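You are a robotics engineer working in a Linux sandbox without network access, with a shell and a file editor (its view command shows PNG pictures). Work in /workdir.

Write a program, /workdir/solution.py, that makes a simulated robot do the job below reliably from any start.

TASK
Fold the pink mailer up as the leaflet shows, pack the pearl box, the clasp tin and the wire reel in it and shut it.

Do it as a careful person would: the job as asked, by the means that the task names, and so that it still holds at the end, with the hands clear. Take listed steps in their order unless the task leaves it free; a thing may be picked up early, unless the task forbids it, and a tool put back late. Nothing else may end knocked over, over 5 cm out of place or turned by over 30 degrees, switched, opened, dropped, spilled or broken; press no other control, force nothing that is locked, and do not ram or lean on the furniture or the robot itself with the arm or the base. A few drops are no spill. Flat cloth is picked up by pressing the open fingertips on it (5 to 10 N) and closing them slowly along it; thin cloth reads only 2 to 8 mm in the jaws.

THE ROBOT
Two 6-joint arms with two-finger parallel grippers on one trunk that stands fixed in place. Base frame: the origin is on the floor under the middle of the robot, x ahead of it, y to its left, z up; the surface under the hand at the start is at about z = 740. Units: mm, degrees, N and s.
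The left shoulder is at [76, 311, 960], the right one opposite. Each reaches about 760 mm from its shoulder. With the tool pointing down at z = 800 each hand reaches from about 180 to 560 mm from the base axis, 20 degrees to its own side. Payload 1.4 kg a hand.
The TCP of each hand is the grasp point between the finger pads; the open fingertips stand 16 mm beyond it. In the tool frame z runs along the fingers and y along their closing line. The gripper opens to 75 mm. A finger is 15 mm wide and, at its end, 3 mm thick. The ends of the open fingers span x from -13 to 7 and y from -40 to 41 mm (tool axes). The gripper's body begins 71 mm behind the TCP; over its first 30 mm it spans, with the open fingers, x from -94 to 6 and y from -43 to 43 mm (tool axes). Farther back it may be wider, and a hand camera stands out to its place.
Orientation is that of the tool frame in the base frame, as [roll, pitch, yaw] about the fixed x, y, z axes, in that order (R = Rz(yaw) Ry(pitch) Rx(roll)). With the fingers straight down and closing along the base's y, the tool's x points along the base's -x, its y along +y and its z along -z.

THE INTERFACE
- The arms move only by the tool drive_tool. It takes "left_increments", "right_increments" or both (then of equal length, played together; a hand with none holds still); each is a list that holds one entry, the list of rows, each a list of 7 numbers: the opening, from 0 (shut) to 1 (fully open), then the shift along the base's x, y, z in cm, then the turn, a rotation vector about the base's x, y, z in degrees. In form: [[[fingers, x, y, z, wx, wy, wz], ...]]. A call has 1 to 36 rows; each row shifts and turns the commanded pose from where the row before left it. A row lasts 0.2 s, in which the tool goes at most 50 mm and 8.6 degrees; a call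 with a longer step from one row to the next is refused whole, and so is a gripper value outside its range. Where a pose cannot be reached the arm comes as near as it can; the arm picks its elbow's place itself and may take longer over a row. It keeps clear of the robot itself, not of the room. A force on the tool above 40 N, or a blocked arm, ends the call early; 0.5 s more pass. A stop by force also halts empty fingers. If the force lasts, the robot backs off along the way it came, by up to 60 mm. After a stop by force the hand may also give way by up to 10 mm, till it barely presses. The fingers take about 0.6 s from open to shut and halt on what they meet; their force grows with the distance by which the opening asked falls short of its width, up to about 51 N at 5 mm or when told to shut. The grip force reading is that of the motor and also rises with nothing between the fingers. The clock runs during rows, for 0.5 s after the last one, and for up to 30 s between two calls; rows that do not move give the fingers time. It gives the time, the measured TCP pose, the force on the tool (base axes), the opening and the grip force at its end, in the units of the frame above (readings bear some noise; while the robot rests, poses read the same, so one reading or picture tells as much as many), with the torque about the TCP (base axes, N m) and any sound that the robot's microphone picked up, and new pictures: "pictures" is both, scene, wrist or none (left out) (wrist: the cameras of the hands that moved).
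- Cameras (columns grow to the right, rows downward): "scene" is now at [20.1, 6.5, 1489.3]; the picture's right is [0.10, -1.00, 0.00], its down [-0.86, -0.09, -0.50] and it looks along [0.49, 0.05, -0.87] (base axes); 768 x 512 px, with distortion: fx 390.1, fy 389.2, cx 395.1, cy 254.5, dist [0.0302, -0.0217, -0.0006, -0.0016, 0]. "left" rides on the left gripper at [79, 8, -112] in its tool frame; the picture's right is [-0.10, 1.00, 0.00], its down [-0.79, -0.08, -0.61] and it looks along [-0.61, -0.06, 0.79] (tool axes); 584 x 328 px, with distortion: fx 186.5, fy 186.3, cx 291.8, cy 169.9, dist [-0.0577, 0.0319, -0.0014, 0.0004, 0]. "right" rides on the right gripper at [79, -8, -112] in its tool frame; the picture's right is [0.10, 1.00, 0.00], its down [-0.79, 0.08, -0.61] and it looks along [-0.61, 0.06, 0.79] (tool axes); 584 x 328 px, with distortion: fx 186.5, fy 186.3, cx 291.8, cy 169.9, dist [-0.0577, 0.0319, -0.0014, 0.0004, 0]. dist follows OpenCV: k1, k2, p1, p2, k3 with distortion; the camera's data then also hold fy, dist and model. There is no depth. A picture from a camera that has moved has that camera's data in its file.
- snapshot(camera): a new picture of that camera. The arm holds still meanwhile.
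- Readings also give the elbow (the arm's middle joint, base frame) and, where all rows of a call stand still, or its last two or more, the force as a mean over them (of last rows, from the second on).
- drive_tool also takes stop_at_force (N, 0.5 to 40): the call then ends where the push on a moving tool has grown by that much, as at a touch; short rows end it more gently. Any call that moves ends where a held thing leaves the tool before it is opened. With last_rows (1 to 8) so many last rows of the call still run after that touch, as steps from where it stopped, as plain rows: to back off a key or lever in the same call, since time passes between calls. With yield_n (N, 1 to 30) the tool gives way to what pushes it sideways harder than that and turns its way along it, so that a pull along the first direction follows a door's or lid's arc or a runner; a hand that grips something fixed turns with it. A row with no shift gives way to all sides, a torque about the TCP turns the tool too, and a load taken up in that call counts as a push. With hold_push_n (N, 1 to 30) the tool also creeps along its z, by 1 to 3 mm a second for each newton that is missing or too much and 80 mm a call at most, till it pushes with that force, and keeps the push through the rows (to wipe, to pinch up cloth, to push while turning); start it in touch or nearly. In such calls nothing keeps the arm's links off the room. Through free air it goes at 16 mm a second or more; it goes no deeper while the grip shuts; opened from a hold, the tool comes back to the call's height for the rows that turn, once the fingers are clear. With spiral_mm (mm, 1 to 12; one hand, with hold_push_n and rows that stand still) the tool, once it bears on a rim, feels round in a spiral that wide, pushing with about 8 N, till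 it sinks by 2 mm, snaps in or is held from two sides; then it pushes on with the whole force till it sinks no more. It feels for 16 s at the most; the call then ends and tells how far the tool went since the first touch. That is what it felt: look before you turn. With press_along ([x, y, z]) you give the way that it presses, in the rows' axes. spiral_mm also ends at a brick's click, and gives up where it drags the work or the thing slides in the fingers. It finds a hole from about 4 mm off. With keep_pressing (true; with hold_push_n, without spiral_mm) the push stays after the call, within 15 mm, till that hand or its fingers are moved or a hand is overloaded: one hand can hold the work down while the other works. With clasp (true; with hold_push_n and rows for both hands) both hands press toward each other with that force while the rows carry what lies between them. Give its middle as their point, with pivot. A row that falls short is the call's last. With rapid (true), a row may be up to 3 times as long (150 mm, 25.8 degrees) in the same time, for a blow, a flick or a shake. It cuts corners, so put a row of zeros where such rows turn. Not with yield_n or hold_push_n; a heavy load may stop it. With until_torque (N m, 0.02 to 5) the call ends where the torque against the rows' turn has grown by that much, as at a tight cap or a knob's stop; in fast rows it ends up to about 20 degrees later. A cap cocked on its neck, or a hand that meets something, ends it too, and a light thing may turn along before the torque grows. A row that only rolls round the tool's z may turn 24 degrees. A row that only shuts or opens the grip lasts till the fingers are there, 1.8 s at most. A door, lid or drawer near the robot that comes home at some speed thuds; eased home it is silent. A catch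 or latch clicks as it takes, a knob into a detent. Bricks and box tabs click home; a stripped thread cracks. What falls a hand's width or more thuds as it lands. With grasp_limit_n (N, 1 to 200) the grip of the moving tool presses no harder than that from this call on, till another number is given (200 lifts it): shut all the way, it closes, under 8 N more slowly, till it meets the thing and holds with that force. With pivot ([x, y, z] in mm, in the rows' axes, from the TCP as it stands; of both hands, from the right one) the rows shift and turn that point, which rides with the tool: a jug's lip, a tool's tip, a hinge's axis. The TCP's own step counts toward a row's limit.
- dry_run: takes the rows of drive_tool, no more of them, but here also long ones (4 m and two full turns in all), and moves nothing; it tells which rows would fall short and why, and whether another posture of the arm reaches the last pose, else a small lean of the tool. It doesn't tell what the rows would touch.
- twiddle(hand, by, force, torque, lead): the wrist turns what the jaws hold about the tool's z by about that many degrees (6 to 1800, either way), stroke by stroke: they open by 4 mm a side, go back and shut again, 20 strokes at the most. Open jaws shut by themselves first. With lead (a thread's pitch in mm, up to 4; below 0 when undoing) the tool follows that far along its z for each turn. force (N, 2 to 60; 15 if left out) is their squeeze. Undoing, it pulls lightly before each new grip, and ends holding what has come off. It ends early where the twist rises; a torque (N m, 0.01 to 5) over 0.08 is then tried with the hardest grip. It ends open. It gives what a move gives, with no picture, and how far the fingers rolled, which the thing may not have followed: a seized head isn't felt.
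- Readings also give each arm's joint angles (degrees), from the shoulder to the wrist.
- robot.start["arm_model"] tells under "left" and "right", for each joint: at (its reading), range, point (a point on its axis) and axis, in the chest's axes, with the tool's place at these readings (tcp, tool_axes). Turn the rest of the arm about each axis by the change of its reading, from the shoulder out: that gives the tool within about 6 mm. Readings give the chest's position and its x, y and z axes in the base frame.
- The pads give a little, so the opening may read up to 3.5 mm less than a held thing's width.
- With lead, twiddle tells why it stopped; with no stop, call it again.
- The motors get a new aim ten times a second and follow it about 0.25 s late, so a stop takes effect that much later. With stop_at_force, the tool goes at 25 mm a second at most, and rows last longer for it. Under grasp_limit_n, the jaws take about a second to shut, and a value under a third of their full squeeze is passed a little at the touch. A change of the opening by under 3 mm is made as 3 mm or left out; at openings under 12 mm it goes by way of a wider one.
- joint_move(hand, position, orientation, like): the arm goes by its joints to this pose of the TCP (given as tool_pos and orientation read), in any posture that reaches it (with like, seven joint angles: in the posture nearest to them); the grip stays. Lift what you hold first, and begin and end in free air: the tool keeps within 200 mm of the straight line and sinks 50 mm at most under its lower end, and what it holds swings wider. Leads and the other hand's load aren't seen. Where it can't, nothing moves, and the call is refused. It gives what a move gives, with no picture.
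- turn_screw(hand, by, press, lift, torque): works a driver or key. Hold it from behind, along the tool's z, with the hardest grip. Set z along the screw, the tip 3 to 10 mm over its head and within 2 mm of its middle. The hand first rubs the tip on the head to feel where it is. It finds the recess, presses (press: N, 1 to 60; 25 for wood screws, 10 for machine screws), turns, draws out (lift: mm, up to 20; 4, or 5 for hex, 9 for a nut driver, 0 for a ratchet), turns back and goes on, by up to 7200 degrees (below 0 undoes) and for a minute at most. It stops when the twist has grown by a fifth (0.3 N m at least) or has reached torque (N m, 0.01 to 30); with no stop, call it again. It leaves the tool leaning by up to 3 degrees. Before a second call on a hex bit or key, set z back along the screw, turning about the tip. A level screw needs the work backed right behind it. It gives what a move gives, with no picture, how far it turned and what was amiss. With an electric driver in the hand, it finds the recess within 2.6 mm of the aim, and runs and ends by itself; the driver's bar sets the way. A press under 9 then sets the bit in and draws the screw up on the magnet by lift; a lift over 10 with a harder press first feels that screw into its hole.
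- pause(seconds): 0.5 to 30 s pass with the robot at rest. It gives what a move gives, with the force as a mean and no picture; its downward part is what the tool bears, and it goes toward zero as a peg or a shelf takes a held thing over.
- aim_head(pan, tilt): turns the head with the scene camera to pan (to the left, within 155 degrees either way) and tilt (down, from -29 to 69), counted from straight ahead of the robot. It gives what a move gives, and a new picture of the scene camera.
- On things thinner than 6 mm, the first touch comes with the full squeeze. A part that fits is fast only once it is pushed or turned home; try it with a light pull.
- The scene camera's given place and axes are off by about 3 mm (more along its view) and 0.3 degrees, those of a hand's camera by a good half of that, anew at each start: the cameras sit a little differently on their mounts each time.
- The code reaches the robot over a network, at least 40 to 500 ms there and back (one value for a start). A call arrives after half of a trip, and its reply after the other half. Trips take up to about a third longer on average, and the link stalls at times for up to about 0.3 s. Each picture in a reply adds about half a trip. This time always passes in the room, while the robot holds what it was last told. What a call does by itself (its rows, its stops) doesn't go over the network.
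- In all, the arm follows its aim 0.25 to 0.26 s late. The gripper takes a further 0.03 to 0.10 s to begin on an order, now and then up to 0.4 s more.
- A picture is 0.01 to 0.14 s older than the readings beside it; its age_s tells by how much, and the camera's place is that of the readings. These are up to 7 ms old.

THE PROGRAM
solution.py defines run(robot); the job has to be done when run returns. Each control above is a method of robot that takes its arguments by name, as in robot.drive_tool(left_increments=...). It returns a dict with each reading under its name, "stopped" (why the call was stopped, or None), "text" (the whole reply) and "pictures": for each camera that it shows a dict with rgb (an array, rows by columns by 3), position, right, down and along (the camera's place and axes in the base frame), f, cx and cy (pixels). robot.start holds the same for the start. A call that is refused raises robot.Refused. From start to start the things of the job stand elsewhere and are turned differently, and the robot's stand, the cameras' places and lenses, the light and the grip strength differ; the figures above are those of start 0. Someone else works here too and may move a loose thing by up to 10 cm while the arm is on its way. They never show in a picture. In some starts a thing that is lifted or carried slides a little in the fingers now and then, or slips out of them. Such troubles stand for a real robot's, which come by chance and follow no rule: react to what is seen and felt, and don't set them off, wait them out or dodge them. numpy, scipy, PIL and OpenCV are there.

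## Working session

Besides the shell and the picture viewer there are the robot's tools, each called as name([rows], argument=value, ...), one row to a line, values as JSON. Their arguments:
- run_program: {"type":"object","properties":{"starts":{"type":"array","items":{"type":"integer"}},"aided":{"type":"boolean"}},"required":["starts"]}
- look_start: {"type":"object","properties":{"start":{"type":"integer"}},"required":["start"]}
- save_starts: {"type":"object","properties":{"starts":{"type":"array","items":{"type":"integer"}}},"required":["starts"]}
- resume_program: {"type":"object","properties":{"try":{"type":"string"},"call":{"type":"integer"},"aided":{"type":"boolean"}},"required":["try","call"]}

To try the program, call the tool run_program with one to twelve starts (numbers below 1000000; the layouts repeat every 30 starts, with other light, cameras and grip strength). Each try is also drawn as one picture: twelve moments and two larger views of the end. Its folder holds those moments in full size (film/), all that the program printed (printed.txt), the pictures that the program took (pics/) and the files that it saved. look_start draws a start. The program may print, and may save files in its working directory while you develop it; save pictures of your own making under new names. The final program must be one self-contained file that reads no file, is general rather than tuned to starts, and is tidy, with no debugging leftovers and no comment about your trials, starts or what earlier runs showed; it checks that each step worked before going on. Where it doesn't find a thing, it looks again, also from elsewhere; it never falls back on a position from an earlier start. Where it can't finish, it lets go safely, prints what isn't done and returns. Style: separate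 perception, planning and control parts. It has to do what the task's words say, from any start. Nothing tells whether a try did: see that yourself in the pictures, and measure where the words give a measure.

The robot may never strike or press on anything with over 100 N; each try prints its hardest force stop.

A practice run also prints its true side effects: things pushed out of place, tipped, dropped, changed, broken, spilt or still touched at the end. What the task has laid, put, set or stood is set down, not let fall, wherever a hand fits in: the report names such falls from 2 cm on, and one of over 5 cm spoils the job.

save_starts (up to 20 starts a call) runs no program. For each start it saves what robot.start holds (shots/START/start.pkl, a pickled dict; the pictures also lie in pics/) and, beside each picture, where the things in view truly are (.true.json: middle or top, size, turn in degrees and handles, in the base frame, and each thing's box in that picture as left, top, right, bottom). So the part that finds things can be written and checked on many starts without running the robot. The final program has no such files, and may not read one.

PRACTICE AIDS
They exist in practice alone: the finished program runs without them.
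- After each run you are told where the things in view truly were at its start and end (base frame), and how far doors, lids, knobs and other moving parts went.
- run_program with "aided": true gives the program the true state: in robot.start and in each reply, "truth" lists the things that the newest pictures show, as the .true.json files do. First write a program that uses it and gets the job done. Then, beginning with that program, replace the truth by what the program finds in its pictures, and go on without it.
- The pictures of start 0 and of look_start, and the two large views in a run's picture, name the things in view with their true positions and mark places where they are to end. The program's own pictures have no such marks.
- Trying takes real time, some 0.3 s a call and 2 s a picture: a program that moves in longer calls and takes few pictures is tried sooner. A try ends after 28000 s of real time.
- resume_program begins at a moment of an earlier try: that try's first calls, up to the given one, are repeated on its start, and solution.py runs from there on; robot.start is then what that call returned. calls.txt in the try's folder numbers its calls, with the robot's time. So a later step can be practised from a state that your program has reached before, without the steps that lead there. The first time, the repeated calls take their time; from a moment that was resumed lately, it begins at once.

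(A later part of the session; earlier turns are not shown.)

View /workdir/pics/leaf.png

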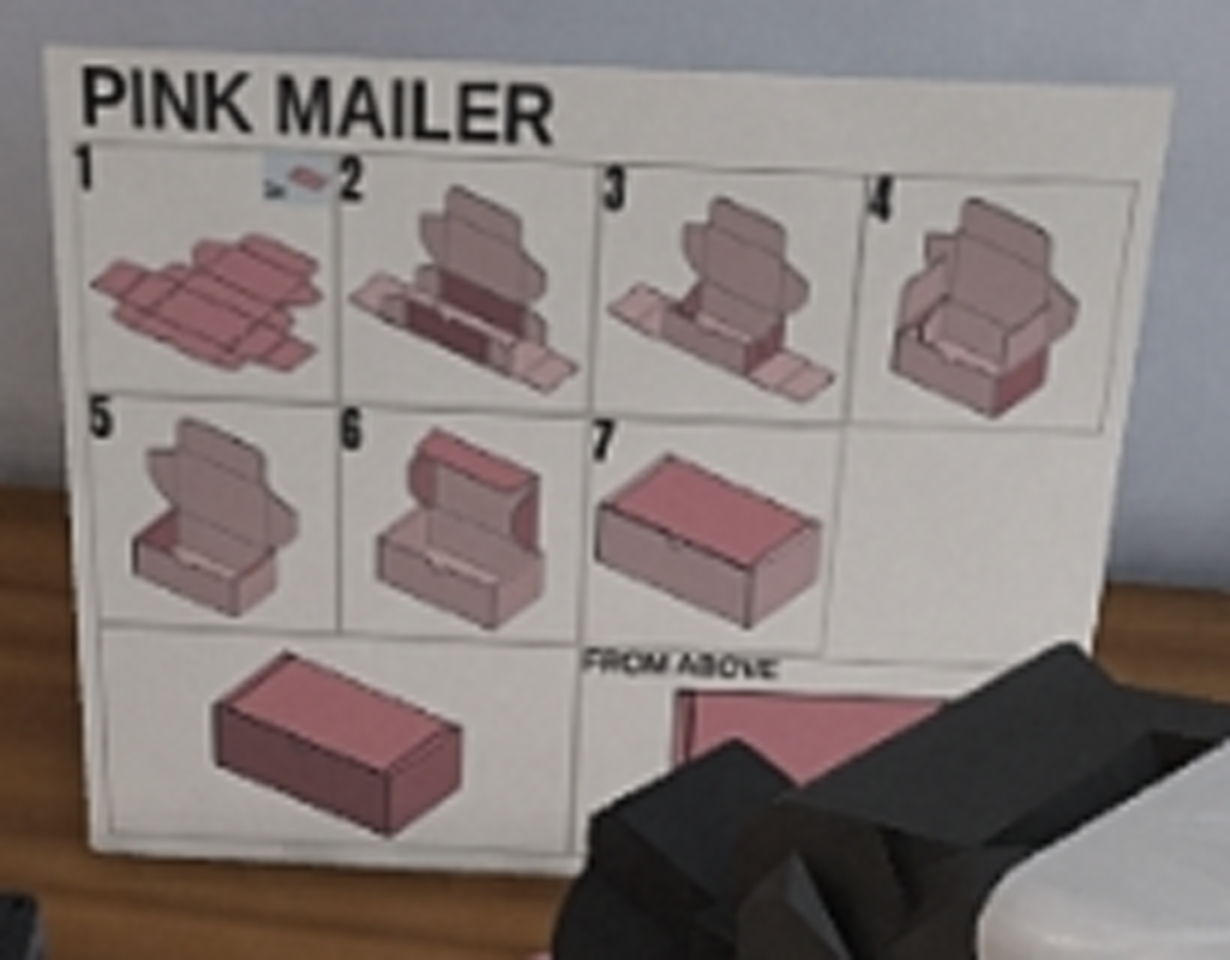

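View /workdir/pics/ov1.png

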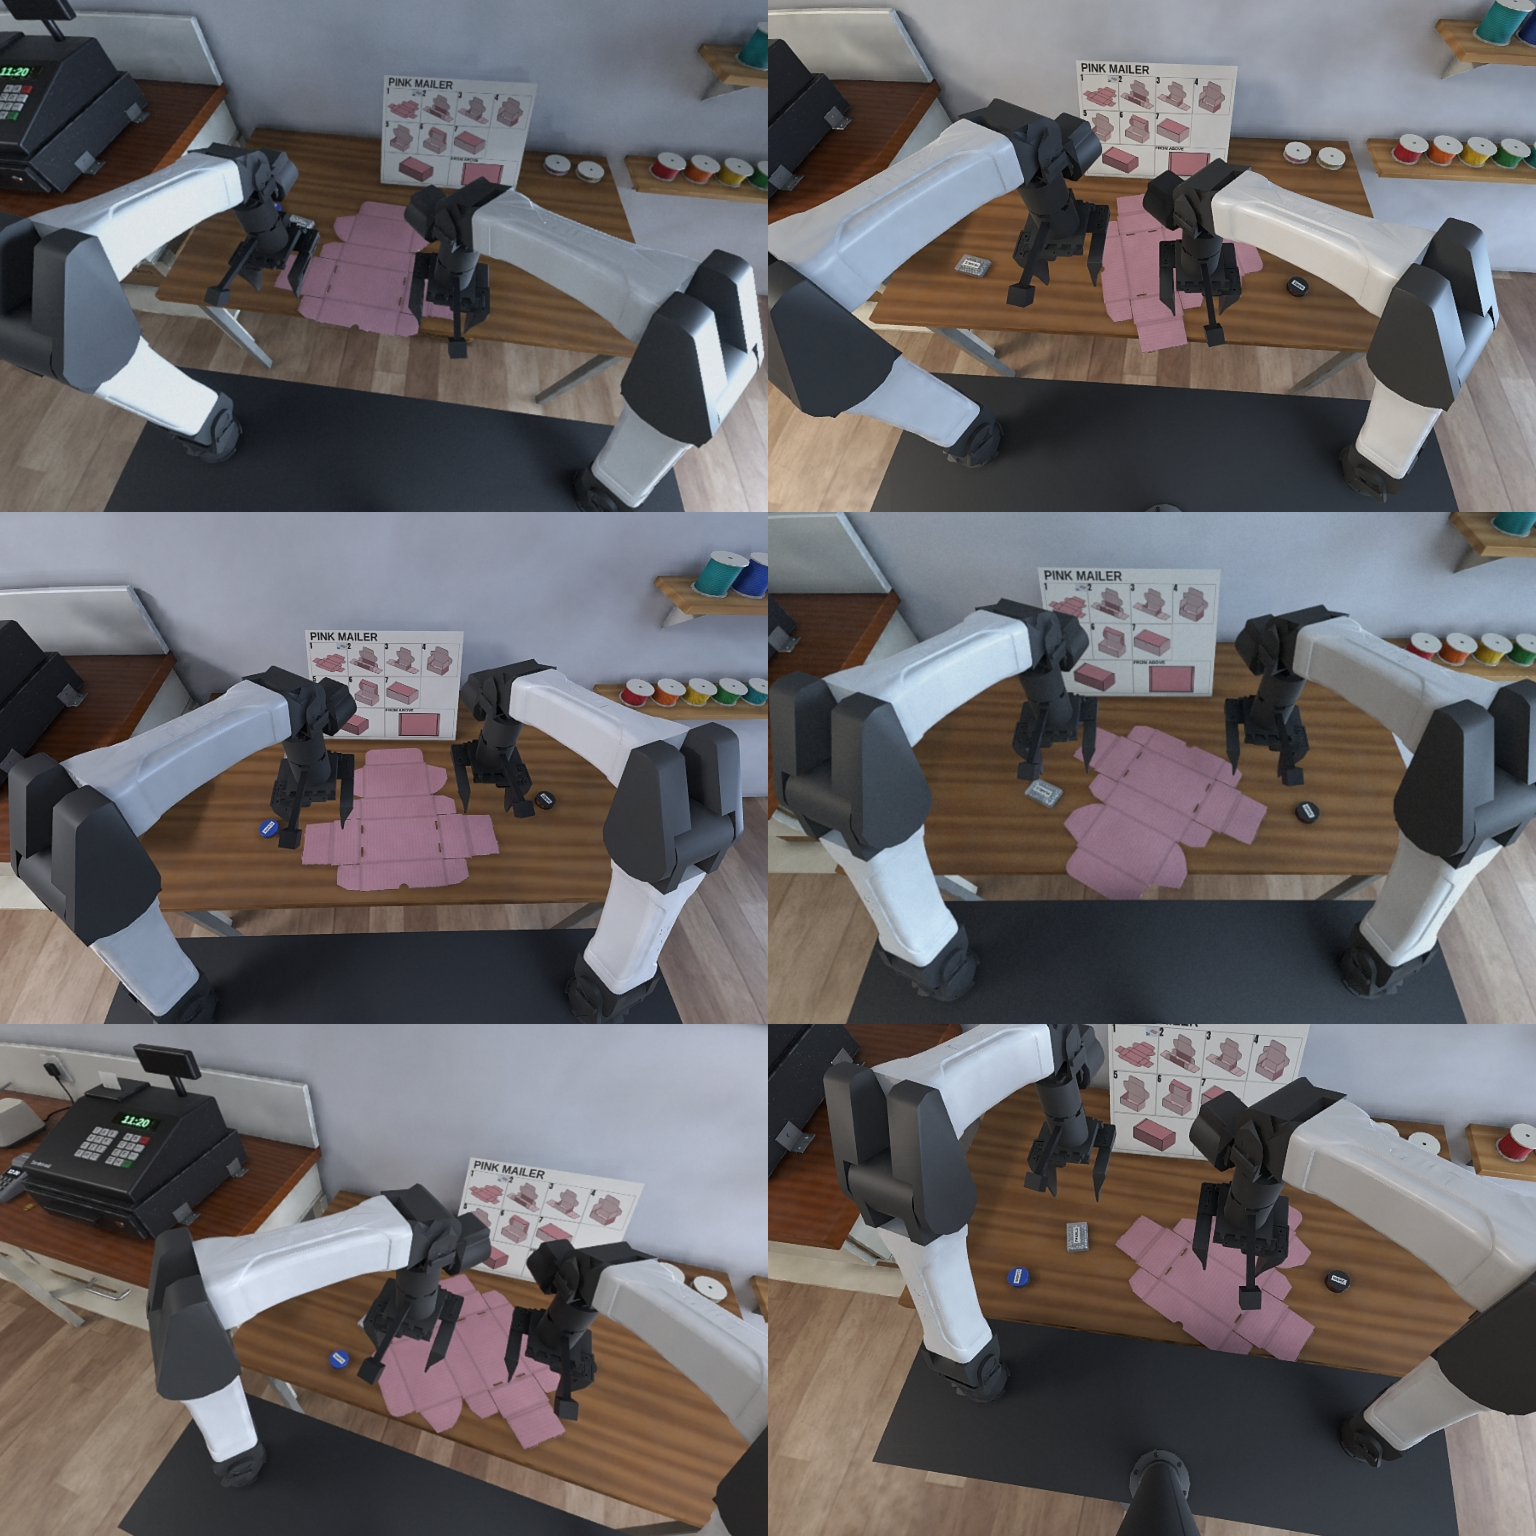

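```bash
cd /workdir; cat > geo0.py <<'E'
import json,numpy as np,collections,glob
acc=collections.defaultdict(lambda: collections.defaultdict(list))
for s in range(30):
    d={}
    for c in ['scene','left','right']:
        for x in json.load(open(f'shots/{s}/pics/000_{c}.true.json'))['things']: d[x['name']]=x
    m=d['pink mailer']; c=np.array(m['centre'][:2]); a=np.radians(m['yaw'])
    R=np.array([[np.cos(a),np.sin(a)],[-np.sin(a),np.cos(a)]])
    for n,x in d.items():
        if not n.startswith('pink mailer '): 
            if n not in ['pink mailer','pearl box','clasp tin','wire reel']: print(s,n,x)
            continue
        for k in ['centre','pivot','top']:
            if k in x: acc[n][k].append(R@(np.array(x[k][:2])-c))
        if 'handles' in x: acc[n]['h'].append(R@(np.array(x['handles'][0][:2])-c))
        if 'axis' in x: acc[n]['ax'].append(R@np.array(x['axis'][:2]))
for n in sorted(acc):
    print(n[12:].ljust(18),{k:np.round(np.mean(v,0),1).tolist() for k,v in acc[n].items()},len(acc[n].get('centre',[])))
E
python3 geo0.py
cat > ortho0.py <<'E'
import json,pickle,numpy as np,cv2
def proj(p,P):
    d=P-np.array(p['position']); x=d@p['right'];y=d@p['down'];z=d@p['along']
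    x=x/z;y=y/z;k1,k2,p1,p2,k3=p['dist'];r=x*x+y*y;f=1+k1*r+k2*r*r+k3*r**3
    return np.stack([p['f']*(x*f+2*p1*x*y+p2*(r+2*x*x))+p['cx'],p['fy']*(y*f+p1*(r+2*y*y)+2*p2*x*y)+p['cy']],-1)
S=3
xs=np.arange(-240,240,1/S);ys=np.arange(310,-140,-1/S)
X,Y=np.meshgrid(xs,ys)
ims=[]
for s in range(30):
    st=pickle.load(open(f'shots/{s}/start.pkl','rb'))
    m=[x for x in json.load(open(f'shots/{s}/pics/000_scene.true.json'))['things'] if x['name']=='pink mailer'][0]
    a=np.radians(m['yaw']);c=m['centre']
    P=np.stack([c[0]+np.cos(a)*X-np.sin(a)*Y,c[1]+np.sin(a)*X+np.cos(a)*Y,0*X+743],-1)
    p=st['pictures']['scene'];uv=proj(p,P).astype(np.float32)
    ims.append(cv2.remap(p['rgb'],uv[...,0],uv[...,1],cv2.INTER_CUBIC))
cv2.imwrite('pics/o8.png',ims[8][...,::-1])
E
python3 ortho0.py
```

```text
back wall          {'centre': [-0.0, 88.3], 'pivot': [0.1, 56.6], 'ax': [1.0, 0.0]} 27
front wall         {'centre': [0.1, -87.7], 'pivot': [0.1, -56.4], 'ax': [-1.0, -0.0]} 26
inside             {'top': [-0.0, 4.1]} 0
left back ear      {'centre': [-119.8, 87.1], 'pivot': [-94.8, 89.0], 'h': [-139.4, 83.0], 'ax': [-0.0, 1.0]} 14
left front ear     {'centre': [-120.0, -86.6], 'pivot': [-94.9, -88.8], 'h': [-139.4, -82.7], 'ax': [-0.0, 1.0]} 27
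left inner wall    {'centre': [-199.2, 0.1], 'pivot': [-168.2, 0.1], 'h': [-222.4, 0.2], 'ax': [-0.0, 1.0]} 25
left lid wing      {'centre': [-110.1, 175.0], 'pivot': [-86.9, 173.0], 'h': [-133.0, 186.4], 'ax': [-0.0, 1.0]} 8
left outer wall    {'centre': [-130.1, 0.0], 'pivot': [-98.3, 0.1], 'ax': [-0.0, 1.0]} 27
left wall top      {'centre': [-164.9, 0.2], 'pivot': [-161.3, 0.1], 'ax': [-0.0, 1.0]} 25
lid                {'centre': [-0.0, 174.6], 'pivot': [-0.1, 119.5], 'ax': [1.0, 0.0]} 12
right back ear     {'centre': [119.9, 86.8], 'pivot': [94.7, 88.9], 'h': [139.3, 83.0], 'ax': [0.0, -1.0]} 23
right front ear    {'centre': [119.9, -86.5], 'pivot': [94.9, -88.7], 'h': [139.4, -82.6], 'ax': [0.0, -1.0]} 25
right inner wall   {'centre': [199.1, 0.1], 'pivot': [168.1, 0.1], 'h': [222.3, 0.1], 'ax': [0.0, -1.0]} 21
right lid wing     {'centre': [110.1, 174.9], 'pivot': [86.8, 172.9], 'h': [132.7, 186.4], 'ax': [0.0, -1.0]} 12
right outer wall   {'centre': [129.9, 0.2], 'pivot': [98.3, 0.2], 'ax': [0.0, -1.0]} 26
right wall top     {'centre': [164.9, 0.2], 'pivot': [161.2, 0.2], 'ax': [0.0, -1.0]} 23
tuck flap          {'centre': [0.1, 257.3], 'pivot': [0.1, 229.0], 'h': [0.2, 277.3], 'ax': [1.0, -0.0]} 9
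```

View /workdir/pics/o8.png

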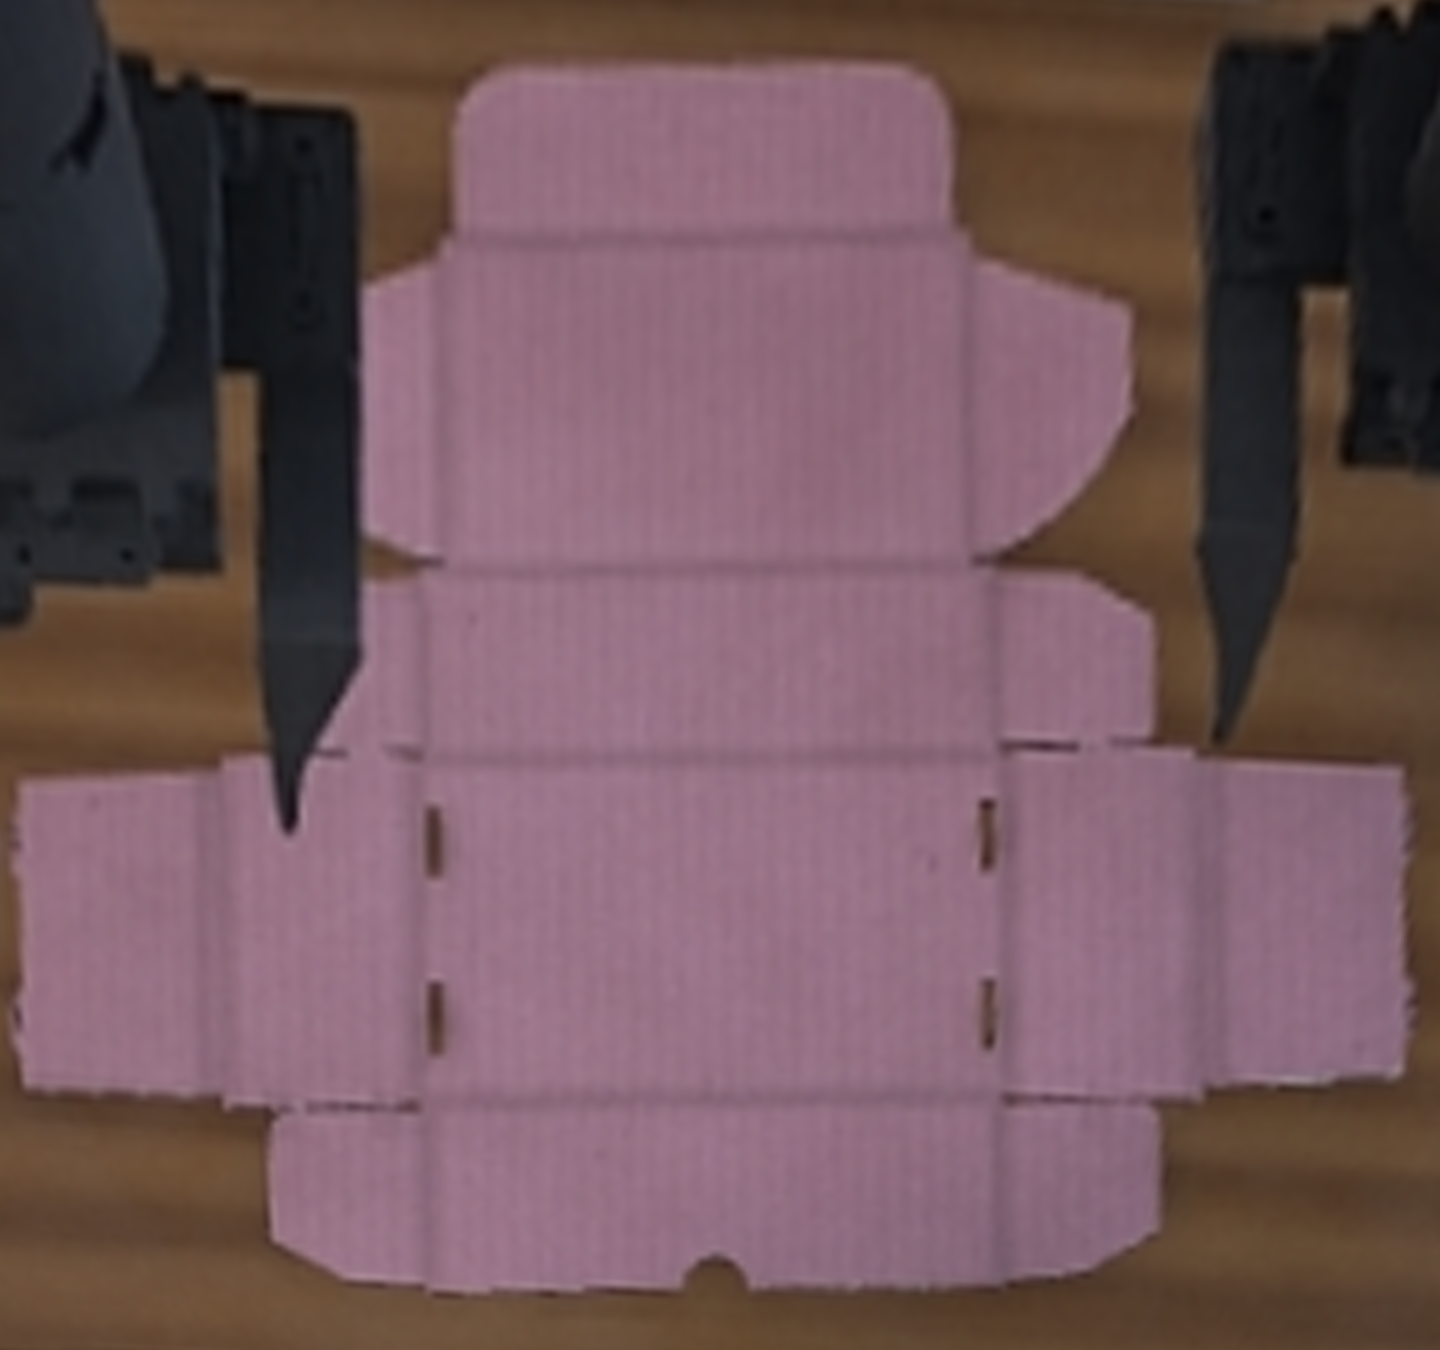

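```bash
cd /workdir; mkdir -p dev; cat > dev/lib0.py <<'E'
import numpy as np, pickle, json, cv2
from scipy.spatial.transform import Rotation as Rot
np.set_printoptions(precision=1, suppress=True, linewidth=200)
SIDES=('left','right')
def rpy(o): return Rot.from_euler('xyz',o,degrees=True).as_matrix()
def rv(v): return Rot.from_rotvec(np.asarray(v,float),degrees=True).as_matrix()
def rvec(R): return Rot.from_matrix(R).as_rotvec(degrees=True)
DOWN=np.diag([-1.,1,-1])
class Bot:
    def __init__(s,robot):
        s.r=robot; s.last=robot.start; s.log=[]
        s.p={h:np.array(s.last[h+'_tool_pos']) for h in SIDES}
        s.R={h:rpy(s.last[h+'_orientation']) for h in SIDES}
        s.g={h:min(1,s.last[h+'_finger_gap']/75) for h in SIDES}
    def pos(s,h): return np.array(s.last[h+'_tool_pos'])
    def rot(s,h): return rpy(s.last[h+'_orientation'])
    def note(s,r,tag=''):
        s.last=r
        s.log.append(dict(tag=tag,r={k:v for k,v in r.items()},p={h:s.p[h].copy() for h in SIDES},R={h:s.R[h].copy() for h in SIDES}))
    def show(s,h,tag=''):
        r=s.last
        print(f"{tag} t={r['time_s']} {h} cmd {s.p[h]} err {s.pos(h)-s.p[h]} rerr {rvec(s.rot(h)@s.R[h].T)} F {np.array(r[h+'_force'])} gap {r[h+'_finger_gap']} stop {r['stopped']}")
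    def rows(s,h,way,step,ang):
        p,R,g=s.p[h],s.R[h],s.g[h]; out=[]
        for w in way:
            q=p if w[0] is None else np.array(w[0],float); Q=R if w[1] is None else w[1]; g=g if len(w)<3 or w[2] is None else w[2]
            d=q-p; a=rvec(Q@R.T); n=int(max(1,np.ceil(np.linalg.norm(d)/step),np.ceil(np.linalg.norm(a)/ang)))
            out+=[[g,*(d/n/10),*(a/n)]]*n; p,R=q,Q
        return out,p,R,g
    def move(s,left=None,right=None,step=30,ang=8,tag='',**kw):
        P={h:s.rows(h,w,step,ang) for h,w in (('left',left),('right',right)) if w is not None}
        n=max(len(v[0]) for v in P.values())
        for h,v in P.items():
            v[0].extend([[v[3],0,0,0,0,0,0]]*(n-len(v[0]))); s.p[h],s.R[h],s.g[h]=v[1:]
        for i in range(0,n,36):
            k=dict(kw)
            if i+36<n: k.pop('pictures',None)
            r=s.r.drive_tool(**{h+'_increments':[[list(map(float,x)) for x in v[0][i:i+36]]] for h,v in P.items()},**k)
            s.note(r,tag)
            if r['stopped']: break
        for h in P: s.show(h,tag)
        return r
    def snap(s,c,tag=''):
        r=s.r.snapshot(camera=c); s.log.append(dict(tag=tag,r=dict(r))); return r
    def angles(s,r=None):
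        r=r or s.last
        t=r.get('truth',[])
        if isinstance(t,dict): t=t['things']
        o={x['name'][12:]:x['now'] for x in t if 'now' in x and abs(x['now'])>0.9}
        m=[(x['centre'],x['yaw'],x['tilt']) for x in t if x['name']=='pink mailer']
        print('   TRUTH',m,o)
    def save(s): pickle.dump(s.log,open('log.pkl','wb'))
E
cat > dev/e1.py <<'E'
def run(robot):
    b=Bot(robot)
    try:
        print(robot.start.get('truth'))
        b.move(left=[((300,330,950),DOWN)],right=[((300,-330,950),DOWN)],pictures='scene'); print(b.last['text']); b.angles()
        for i in range(3): b.move(left=[(None,None)],right=[(None,None)])
        for i in range(3): b.move(left=[(b.p['left']+[0,0,-2],None)],right=[(b.p['right']+[2,0,0],None)])
        b.move(left=[((350,250,800),DOWN)],right=[((350,-250,800),DOWN)],pictures='both')
        for i in range(2): b.move(left=[(None,None)],right=[(None,None)])
        # show gripper to the head camera
        b.move(left=[((300,250,1100),DOWN)],right=[((300,-250,1100),DOWN)])
        H=rv([0,-90,0])@DOWN
        b.move(left=[((330,110,1250),rv([0,0,-30])@H)],right=[((330,-110,1250),rv([0,0,30])@H,0)])
        r=robot.aim_head(pan=0,tilt=45); b.note(r); print(r['text'])
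        L=rv([0,0,-30]); Rr=rv([0,0,30])
        b.move(left=[(None,L@rv([90,0,0])@H)],right=[(None,Rr@rv([-90,0,0])@H,0)],pictures='both')
        b.move(left=[(None,L@H),(None,L@rv([-90,0,0])@H)],right=[(None,Rr@H),(None,Rr@rv([90,0,0])@H,0)],pictures='both')
        print(robot.dry_run(left_increments=[[[1,50,0,0,0,0,0]]])['text'])
    finally: b.save()
E
cat dev/lib0.py dev/e1.py > solution.py
```

```text
(no output)
```

run_program(starts=[8], aided=true)

```text
start 8: the program ran to its end; ended at 28 s after 16 calls; force stops 0; side effects: none; picture: runs/003_start8/film.png
truly, at the start (base frame, mm): pink mailer middle [394.0, -21.0, 741.0], turned -88.0 degrees; pearl box middle [666.0, 266.0, 748.0], turned 91.0 degrees; pink mailer inside top [398.0, -21.0, 743.0], turned -88.0 degrees; clasp tin middle [423.0, 296.0, 748.0], turned 148.0 degrees; wire reel middle [491.0, -398.0, 748.0], turned 29.0 degrees; pink mailer right wall top middle [400.0, -186.0, 741.0], turned to 0.0 degrees (shut 90.0, open 0.0); pink mailer right outer wall middle [399.0, -151.0, 741.0], turned to -0.0 degrees (shut 90.0, open 0.0); pink mailer right front ear middle [312.0, -144.0, 741.0], turned to -0.0 degrees (shut 90.0, open 0.0); pink mailer right inner wall middle [402.0, -220.0, 741.0], turned to 0.0 degrees (shut 90.0, open 0.0); pink mailer left front ear middle [303.0, 95.0, 741.0], turned to -0.0 degrees (shut 90.0, open 0.0); pink mailer left outer wall middle [389.0, 109.0, 741.0], turned to -0.0 degrees (shut 90.0, open 0.0); pink mailer left wall top middle [387.0, 144.0, 741.0], turned to 0.0 degrees (shut 90.0, open 0.0); pink mailer right back ear middle [485.0, -138.0, 741.0], turned to 0.0 degrees (shut 90.0, open 0.0); pink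 mailer left inner wall middle [386.0, 178.0, 741.0], turned to 0.0 degrees (shut 90.0, open 0.0); pink mailer front wall middle [306.0, -25.0, 741.0], turned to 0.0 degrees (shut 90.0, open 0.0); pink mailer left back ear middle [476.0, 102.0, 741.0], turned to 0.0 degrees (shut 90.0, open 0.0)
truly, at the end (base frame, mm): pink mailer middle [394.0, -21.0, 741.0], turned -88.0 degrees; pearl box middle [666.0, 266.0, 748.0], turned 91.0 degrees; pink mailer inside top [398.0, -21.0, 743.0], turned -88.0 degrees; clasp tin middle [423.0, 296.0, 748.0], turned 148.0 degrees; wire reel middle [491.0, -398.0, 748.0], turned 29.0 degrees; pink mailer right front ear middle [312.0, -144.0, 741.0], turned to -0.0 degrees (shut 90.0, open 0.0); pink mailer right outer wall middle [399.0, -151.0, 741.0], turned to -0.0 degrees (shut 90.0, open 0.0); pink mailer front wall middle [306.0, -25.0, 741.0], turned to 0.0 degrees (shut 90.0, open 0.0); pink mailer right wall top middle [400.0, -186.0, 741.0], turned to 0.0 degrees (shut 90.0, open 0.0); pink mailer left front ear middle [303.0, 95.0, 741.0], turned to -0.0 degrees (shut 90.0, open 0.0); pink mailer left outer wall middle [389.0, 109.0, 741.0], turned to -0.0 degrees (shut 90.0, open 0.0); pink mailer left wall top middle [387.0, 144.0, 741.0], turned to 0.0 degrees (shut 90.0, open 0.0); pink mailer right inner wall middle [402.0, -220.0, 741.0], turned to 0.0 degrees (shut 90.0, open 0.0); pink mailer left inner wall middle [386.0, 178.0, 741.0], turned to 0.0 degrees (shut 90.0, open 0.0); pink mailer right back ear middle [485.0, -138.0, 741.0], turned to 0.0 degrees (shut 90.0, open 0.0)
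truly, parts that move: pink mailer right wall top turns from 90 (shut) to 0 (open) degrees: 0 at the start, 0 to 0 on the way, 0 at the end; pink mailer right outer wall turns from 90 (shut) to 0 (open) degrees: -0 at the start, -0 to -0 on the way, -0 at the end; pink mailer right front ear turns from 90 (shut) to 0 (open) degrees: -0 at the start, -0 to -0 on the way, -0 at the end; pink mailer right inner wall turns from 90 (shut) to 0 (open) degrees: 0 at the start, 0 to 0 on the way, 0 at the end; pink mailer left front ear turns from 90 (shut) to 0 (open) degrees: -0 at the start, -0 to -0 on the way, -0 at the end; pink mailer left outer wall turns from 90 (shut) to 0 (open) degrees: -0 at the start, -0 to -0 on the way, -0 at the end; pink mailer left wall top turns from 90 (shut) to 0 (open) degrees: 0 at the start, 0 to 0 on the way, 0 at the end; pink mailer right back ear turns from 90 (shut) to 0 (open) degrees: 0 at the start, 0 to 0 on the way, 0 at the end
00.] err [-1.5  3.7 -0.2] rerr [ 0.2  0.4 -0.1] F [-2.2  0.2 -0.2] gap 75.0 stop None
 t=9.7 right cmd [ 350. -250.  800.] err [-1.8  1.  -0.6] rerr [ 0.1  0.4 -0.1] F [-0.7 -1.5  0.1] gap 75.0 stop None
 t=10.9 left cmd [350. 250. 800.] err [-1.7  3.8  0. ] rerr [ 0.2  0.4 -0.2] F [-1.1  0.3 -0.4] gap 75.0 stop None
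 t=10.9 right cmd [ 350. -250.  800.] err [-2.   0.8 -0.4] rerr [ 0.   0.4 -0.1] F [-0.8 -0.3  1.2] gap 75.0 stop None
 t=11.8 left cmd [350. 250. 800.] err [-1.6  3.8  0. ] rerr [ 0.2  0.4 -0.2] F [-1.1  0.3 -1.1] gap 75.0 stop None
 t=11.8 right cmd [ 350. -250.  800.] err [-2.   0.8 -0.4] rerr [ 0.   0.4 -0.1] F [-1.1  0.4 -0.1] gap 75.0 stop None
 t=14.2 left cmd [ 300.  250. 1100.] err [ 12.6   1.3 -69.9] rerr [ 0.1  0.4 -0.2] F [-0.5 -0.4 -0.6] gap 75.0 stop None
 t=14.2 right cmd [ 300. -250. 1100.] err [ 13.4  -0.7 -70.5] rerr [ 0.2  0.2 -0.3] F [3.3 0.8 0.7] gap 75.0 stop None
 t=17.3 left cmd [ 330.  110. 1250.] err [ 13.3  -0.6 -69.4] rerr [-0.1  0.4  0.2] F [1.5 1.4 0.6] gap 75.0 stop None
 t=17.3 right cmd [ 330. -110. 1250.] err [ 12.3   0.6 -68.8] rerr [ 0.   0.4 -0.1] F [1.3 1.7 1.5] gap 0.0 stop None
time_s: 18.6
left_tool_pos: [342.2, 108.6, 1181.2]
left_orientation: [-120.1, 89.7, -150.2]
left_force: [0.9, 0.7, 1.2]
left_wrist_torque: [0.02, 0.02, 0.0]
left_finger_gap: 75.0
left_gripper_force: 0.0
left_joint angles: [38.0, -38.3, 0.0, 128.6, -0.1, 97.9, 0.3]
left_elbow: [-53.1, 388.2, 1167.0]
right_tool_pos: [342.2, -109.2, 1181.0]
right_orientation: [154.0, 89.6, -176.0]
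right_force: [0.7, 0.7, 1.0]
right_wrist_torque: [-0.02, 0.0, 0.0]
right_finger_gap: 0.0
right_gripper_force: 40.8
right_joint angles: [37.9, -38.3, 0.0, 128.5, 0.2, 98.0, 0.2]
right_elbow: [-53.1, -388.1, 1167.0]
chest position: [0.0, -0.2, 960.1]
chest axes: [[1.0, 0.0, 0.0], [0.0, 1.0, 0.0], [0.0, 0.0, 1.0]]
head pan, tilt: [0.0, 45.0]
 t=22.0 left cmd [ 330.  110. 1250.] err [ 12.   -0.6 -69.4] rerr [ 0.   0.4 -0.1] F [ 0.6 -0.3  1.1] gap 75.0 stop None
 t=22.0 right cmd [ 330. -110. 1250.] err [ 12.1   0.1 -66.7] rerr [-0.1  0.1  0. ] F [0.4 0.8 1.2] gap 0.0 stop None
 t=27.9 left cmd [ 330.  110. 1250.] err [ 12.1  -1.8 -67.9] rerr [-0.1  0.1  0. ] F [-0.4 -0.6  0.9] gap 75.0 stop None
 t=27.9 right cmd [ 330. -110. 1250.] err [ 11.4   1.9 -68. ] rerr [-0.1  0.3 -0.2] F [ 0.1 -0.6 -0.1] gap 0.0 stop None
left hand would fall short: row 1 (row 1: the arm is stretched; short by 100.0 mm and 0.0 degrees; no clear posture reaches the last pose from here)
```

```bash
cd /workdir; ls runs/003_start8 runs/003_start8/*/; tail -n +2 runs/003_start8/printed.txt | cut -c1-200 | head -40; cat runs/003_start8/calls.txt | cut -c1-200
```

```text
runs/003_start8:
calls.txt
film
film.png
log.pkl
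pics
printed.txt
solution.py

runs/003_start8/film/:
00_0s.png
01_2s.png
02_2s.png
03_8s.png
04_10s.png
05_17s.png
06_17s.png
07_19s.png
08_22s.png
09_28s.png
10_28s.png
11_28s.png

runs/003_start8/pics/:
000_left.json
000_left.png
000_right.json
000_right.png
000_scene.json
000_scene.png
001_scene.json
001_scene.png
009_left.json
009_left.png
009_right.json
009_right.png
009_scene.json
009_scene.png
015_scene.json
015_scene.png
016_left.json
016_left.png
016_right.json
016_right.png
016_scene.json
016_scene.png
017_left.json
017_left.png
017_right.json
017_right.png
017_scene.json
017_scene.png
 t=2.2 left cmd [300. 330. 950.] err [-0.1 -0.2  0.1] rerr [ 0.4  0.5 -0. ] F [ 0.6 -1.1 -0.7] gap 75.0 stop None
 t=2.2 right cmd [ 300. -330.  950.] err [ 0.2 -0.9  0.1] rerr [-0.1  0.5 -0.2] F [1.7 0.3 1. ] gap 75.0 stop None
time_s: 2.2
left_tool_pos: [299.9, 329.8, 950.1]
left_orientation: [179.6, -0.5, -180.0]
left_force: [0.6, -1.1, -0.7]
left_wrist_torque: [0.01, -0.03, 0.02]
left_finger_gap: 75.0
left_gripper_force: 0.0
left_joint angles: [-5.8, 3.8, 0.0, 107.6, 69.0, 90.4, -5.7]
left_elbow: [96.9, 304.0, 1223.0]
right_tool_pos: [300.2, -330.9, 950.1]
right_orientation: [-179.9, -0.5, 179.8]
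right_force: [1.7, 0.3, 1.0]
right_wrist_torque: [-0.01, 0.02, 0.01]
right_finger_gap: 75.0
right_gripper_force: 0.0
right_joint angles: [-6.1, 3.9, 0.0, 107.5, 69.1, 90.2, -6.0]
right_elbow: [98.1, -304.1, 1223.0]
left joints allow a turn about the tool's z of: [120.0, -130.0]
right joints allow a turn about the tool's z of: [130.0, -120.0]
chest position: [0.0, -0.2, 960.1]
chest axes: [[1.0, 0.0, 0.0], [0.0, 1.0, 0.0], [0.0, 0.0, 1.0]]
head pan, tilt: [-0.8, 52.3]
   TRUTH [([394.0, -21.0, 741.0], -88.0, 0)] {}
 t=3.2 left cmd [300. 330. 950.] err [-0.3  0.1  0.1] rerr [ 0.4  0.5 -0. ] F [ 0.5 -0.2 -0.5] gap 75.0 stop None
 t=3.2 right cmd [ 300. -330.  950.] err [-0.1 -0.8  0.1] rerr [-0.1  0.6 -0.1] F [ 0.7 -0.2 -0.3] gap 75.0 stop None
 t=4.1 left cmd [300. 330. 950.] err [-0.3  0.1  0.1] rerr [ 0.4  0.5 -0. ] F [ 0.5 -1.   1.1] gap 75.0 stop None
 t=4.1 right cmd [ 300. -330.  950.] err [-0.1 -0.8  0.1] rerr [-0.1  0.6 -0.1] F [ 0.4 -0.1  0. ] gap 75.0 stop None
 t=5.0 left cmd [300. 330. 950.] err [-0.3  0.1  0.1] rerr [ 0.4  0.5 -0. ] F [ 1.7 -0.4  1.1] gap 75.0 stop None
 t=5.0 right cmd [ 300. -330.  950.] err [-0.1 -0.8  0.1] rerr [-0.1  0.6 -0.1] F [-0.1  0.   0. ] gap 75.0 stop None
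 t=6.0 left cmd [300. 330. 948.] err [-0.1  0.4  1.1] rerr [ 0.4  0.4 -0. ] F [ 2.2 -0.4  1.1] gap 75.0 stop None
 t=6.0 right cmd [ 302. -330.  950.] err [-2.1 -0.4  0.1] rerr [-0.1  0.6 -0.1] F [-1.1  0.6 -0.9] gap 75.0 stop None
 t=6.8 left cmd [300. 330. 946.] err [-1.   0.   0.8] rerr [ 0.4  0.6 -0. ] F [0.7 0.1 1.4] gap 75.0 stop None
 t=6.8 right cmd [ 304. -330.  950.] err [-1.9 -1.4  1.5] rerr [-0.2  0.2 -0.2] F [-0.8  1.7 -0.7] gap 75.0 stop None
 t=7.7 left cmd [300. 330. 944.] err [-0.2  0.4  1.1] rerr [ 0.4  0.3 -0. ] F [ 0.4 -0.4  0.7] gap 75.0 stop None
 t=7.7 right cmd [ 306. -330.  950.] err [-2.9 -0.8  0.2] rerr [-0.1  0.4 -0.1] F [-1.1  0.7  1.2] gap 75.0 stop None
 t=9.7 left cmd [350. 250. 800.] err [-1.5  3.7 -0.2] rerr [ 0.2  0.4 -0.1] F [-2.2  0.2 -0.2] gap 75.0 stop None
 t=9.7 right cmd [ 350. -250.  800.] err [-1.8  1.  -0.6] rerr [ 0.1  0.4 -0.1] F [-0.7 -1.5  0.1] gap 75.0 stop None
 t=10.9 left cmd [350. 250. 800.] err [-1.7  3.8  0. ] rerr [ 0.2  0.4 -0.2] F [-1.1  0.3 -0.4] gap 75.0 stop None
1 2.2 s drive_tool
2 3.2 s drive_tool
3 4.1 s drive_tool
4 5.0 s drive_tool
5 6.0 s drive_tool
6 6.8 s drive_tool
7 7.7 s drive_tool
8 9.7 s drive_tool
9 10.9 s drive_tool
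10 11.8 s drive_tool
11 14.2 s drive_tool
12 17.3 s drive_tool
13 18.6 s aim_head
14 22.0 s drive_tool
15 27.9 s drive_tool
16 28.3 s dry_run
```

View /workdir/runs/003_start8/film.png

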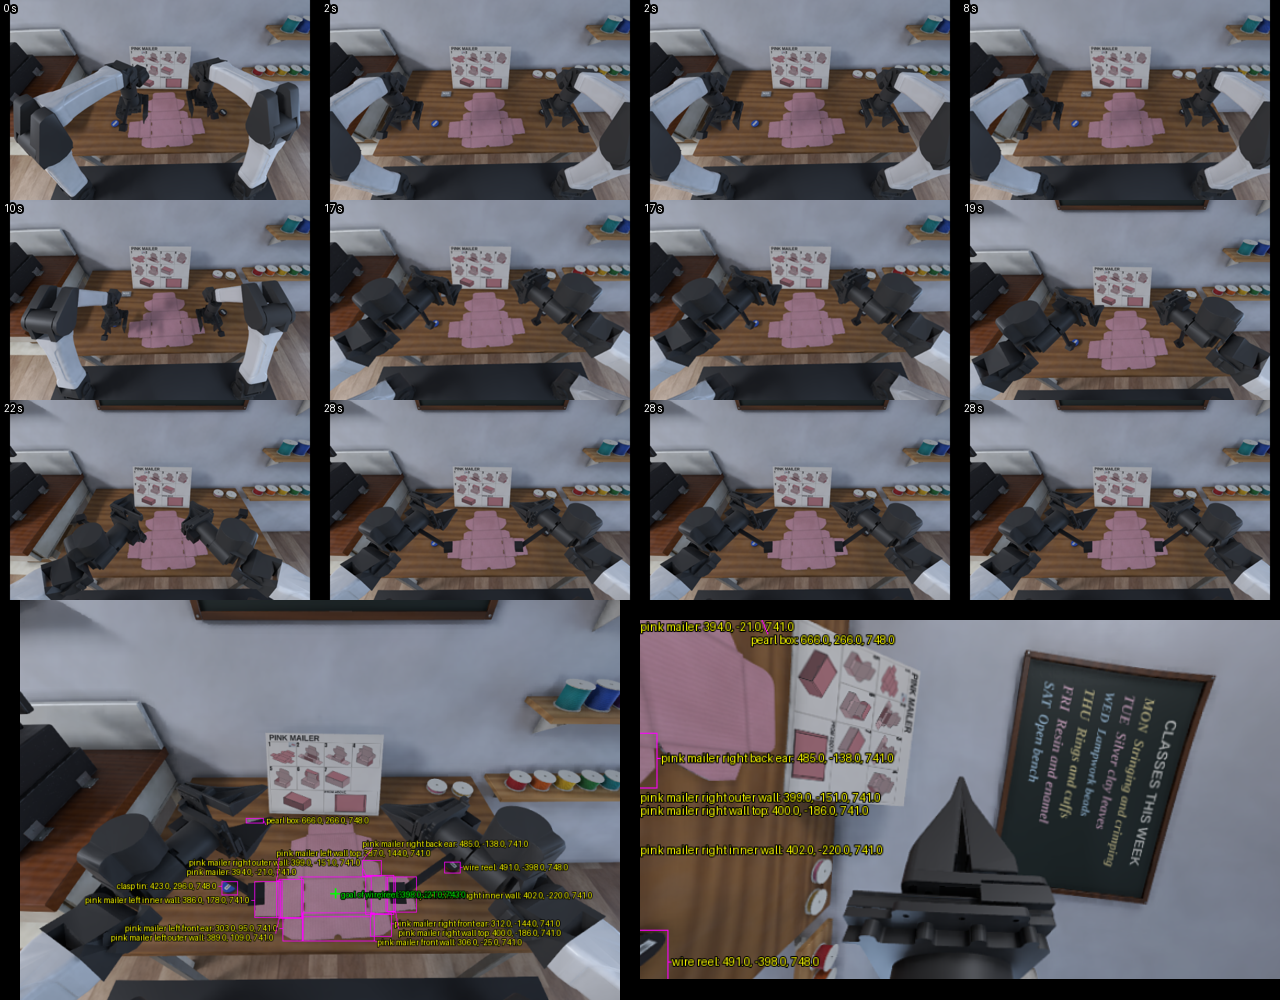

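```bash
cd /workdir; python3 -c "
import cv2,numpy as np
a=[cv2.resize(cv2.imread(f'runs/003_start8/pics/{n}_scene.png')[130:380,80:680],None,fx=2.2,fy=2.2,interpolation=cv2.INTER_CUBIC) for n in ['015','016','017']]
im=np.vstack(a); im=(255*(im/255.)**0.55).astype(np.uint8)
cv2.imwrite('pics/t.png',im)
"
```

```text
(no output)
```

View /workdir/pics/t.png

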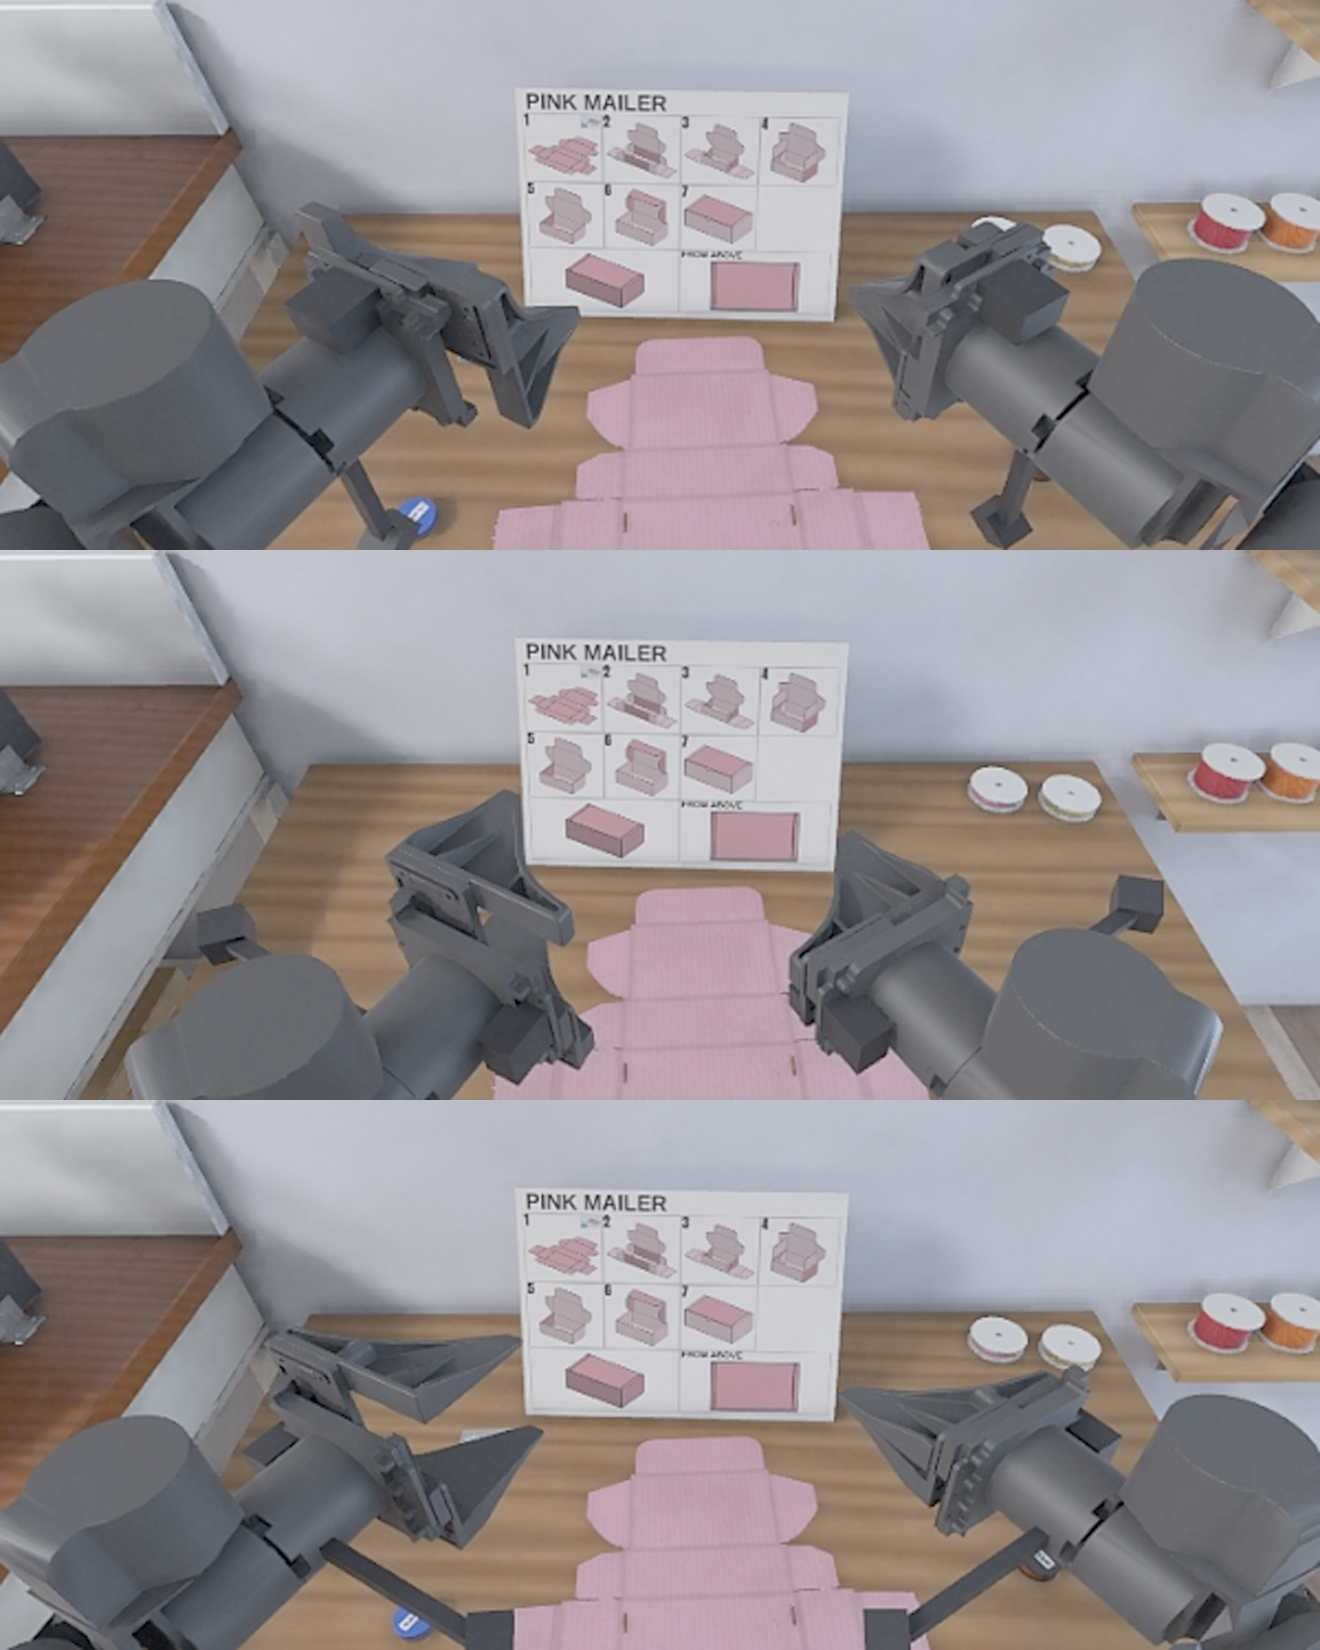

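```bash
cd /workdir; cat >> dev/lib0.py <<'E'
class Frame:
    def __init__(s,c,yaw):
        s.c=np.array([c[0],c[1],740.]); s.R=rv([0,0,yaw])
    def p(s,x,y,z): return s.c+s.R@np.array([x,y,z],float)
    def v(s,x,y,z): return s.R@np.array([x,y,z],float)
    def loc(s,p): return s.R.T@(np.array(p)-s.c)
def truthframe(r):
    t=r['truth']
    if isinstance(t,dict): t=t['things']
    m=[x for x in t if x['name']=='pink mailer'][0]
    return Frame(m['centre'],m['yaw'])
def axes(z,x):
    z=np.array(z,float); z/=np.linalg.norm(z); x=np.array(x,float); x-=z*(x@z); x/=np.linalg.norm(x)
    return np.column_stack([x,np.cross(z,x),z])
def tcp(tip,R): return np.array(tip)-R[:,2]*16
E
cat > dev/e2.py <<'E'
def run(robot):
    b=Bot(robot)
    try:
        M=truthframe(robot.start)
        RH=axes(M.v(-0.5,0,-0.87),M.v(1,0,0))
        RH=axes(M.v(-0.5,0.2,-0.87),M.v(0,-1,0))
        RL=axes(M.v(0.2,0.5,-0.87),M.v(0,-1,0))
        b.move(left=[((300,250,900),DOWN,0)],right=[((350,-250,900),DOWN,0)])
        b.move(right=[(tcp(M.p(70,20,40),RH),RH)],left=[(tcp(M.p(-50,-140,40),RL),RL)],pictures='both')
        for z in (20,10,6,3,0,-3,-6,-9):
            b.move(right=[(tcp(M.p(70,20,z),RH),RH)],left=[(tcp(M.p(-50,-140,z),RL),RL)],tag=f'z{z}')
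        b.move(left=[(tcp(M.p(-50,-140,-2),RL),RL)],pictures='both')
        for y in range(-135,-110,3):
            b.move(left=[(tcp(M.p(-50,y,-2),RL),RL)],tag=f'y{y}')
        b.snap('left'); b.angles(b.snap('scene'))
        for a in (10,20,30,45,60,75,90):
            t=np.radians(a); r=56
            b.move(left=[(tcp(M.p(-50,-56.5-r*np.cos(t),r*np.sin(t)),RL),RL)],step=4,pictures='both',tag=f'a{a}'); b.angles()
        b.move(left=[(tcp(M.p(-50,-140,60),RL),RL)],step=10,pictures='both'); b.angles()
    finally: b.save()
E
cat dev/lib0.py dev/e2.py > solution.py
```

```text
(no output)
```

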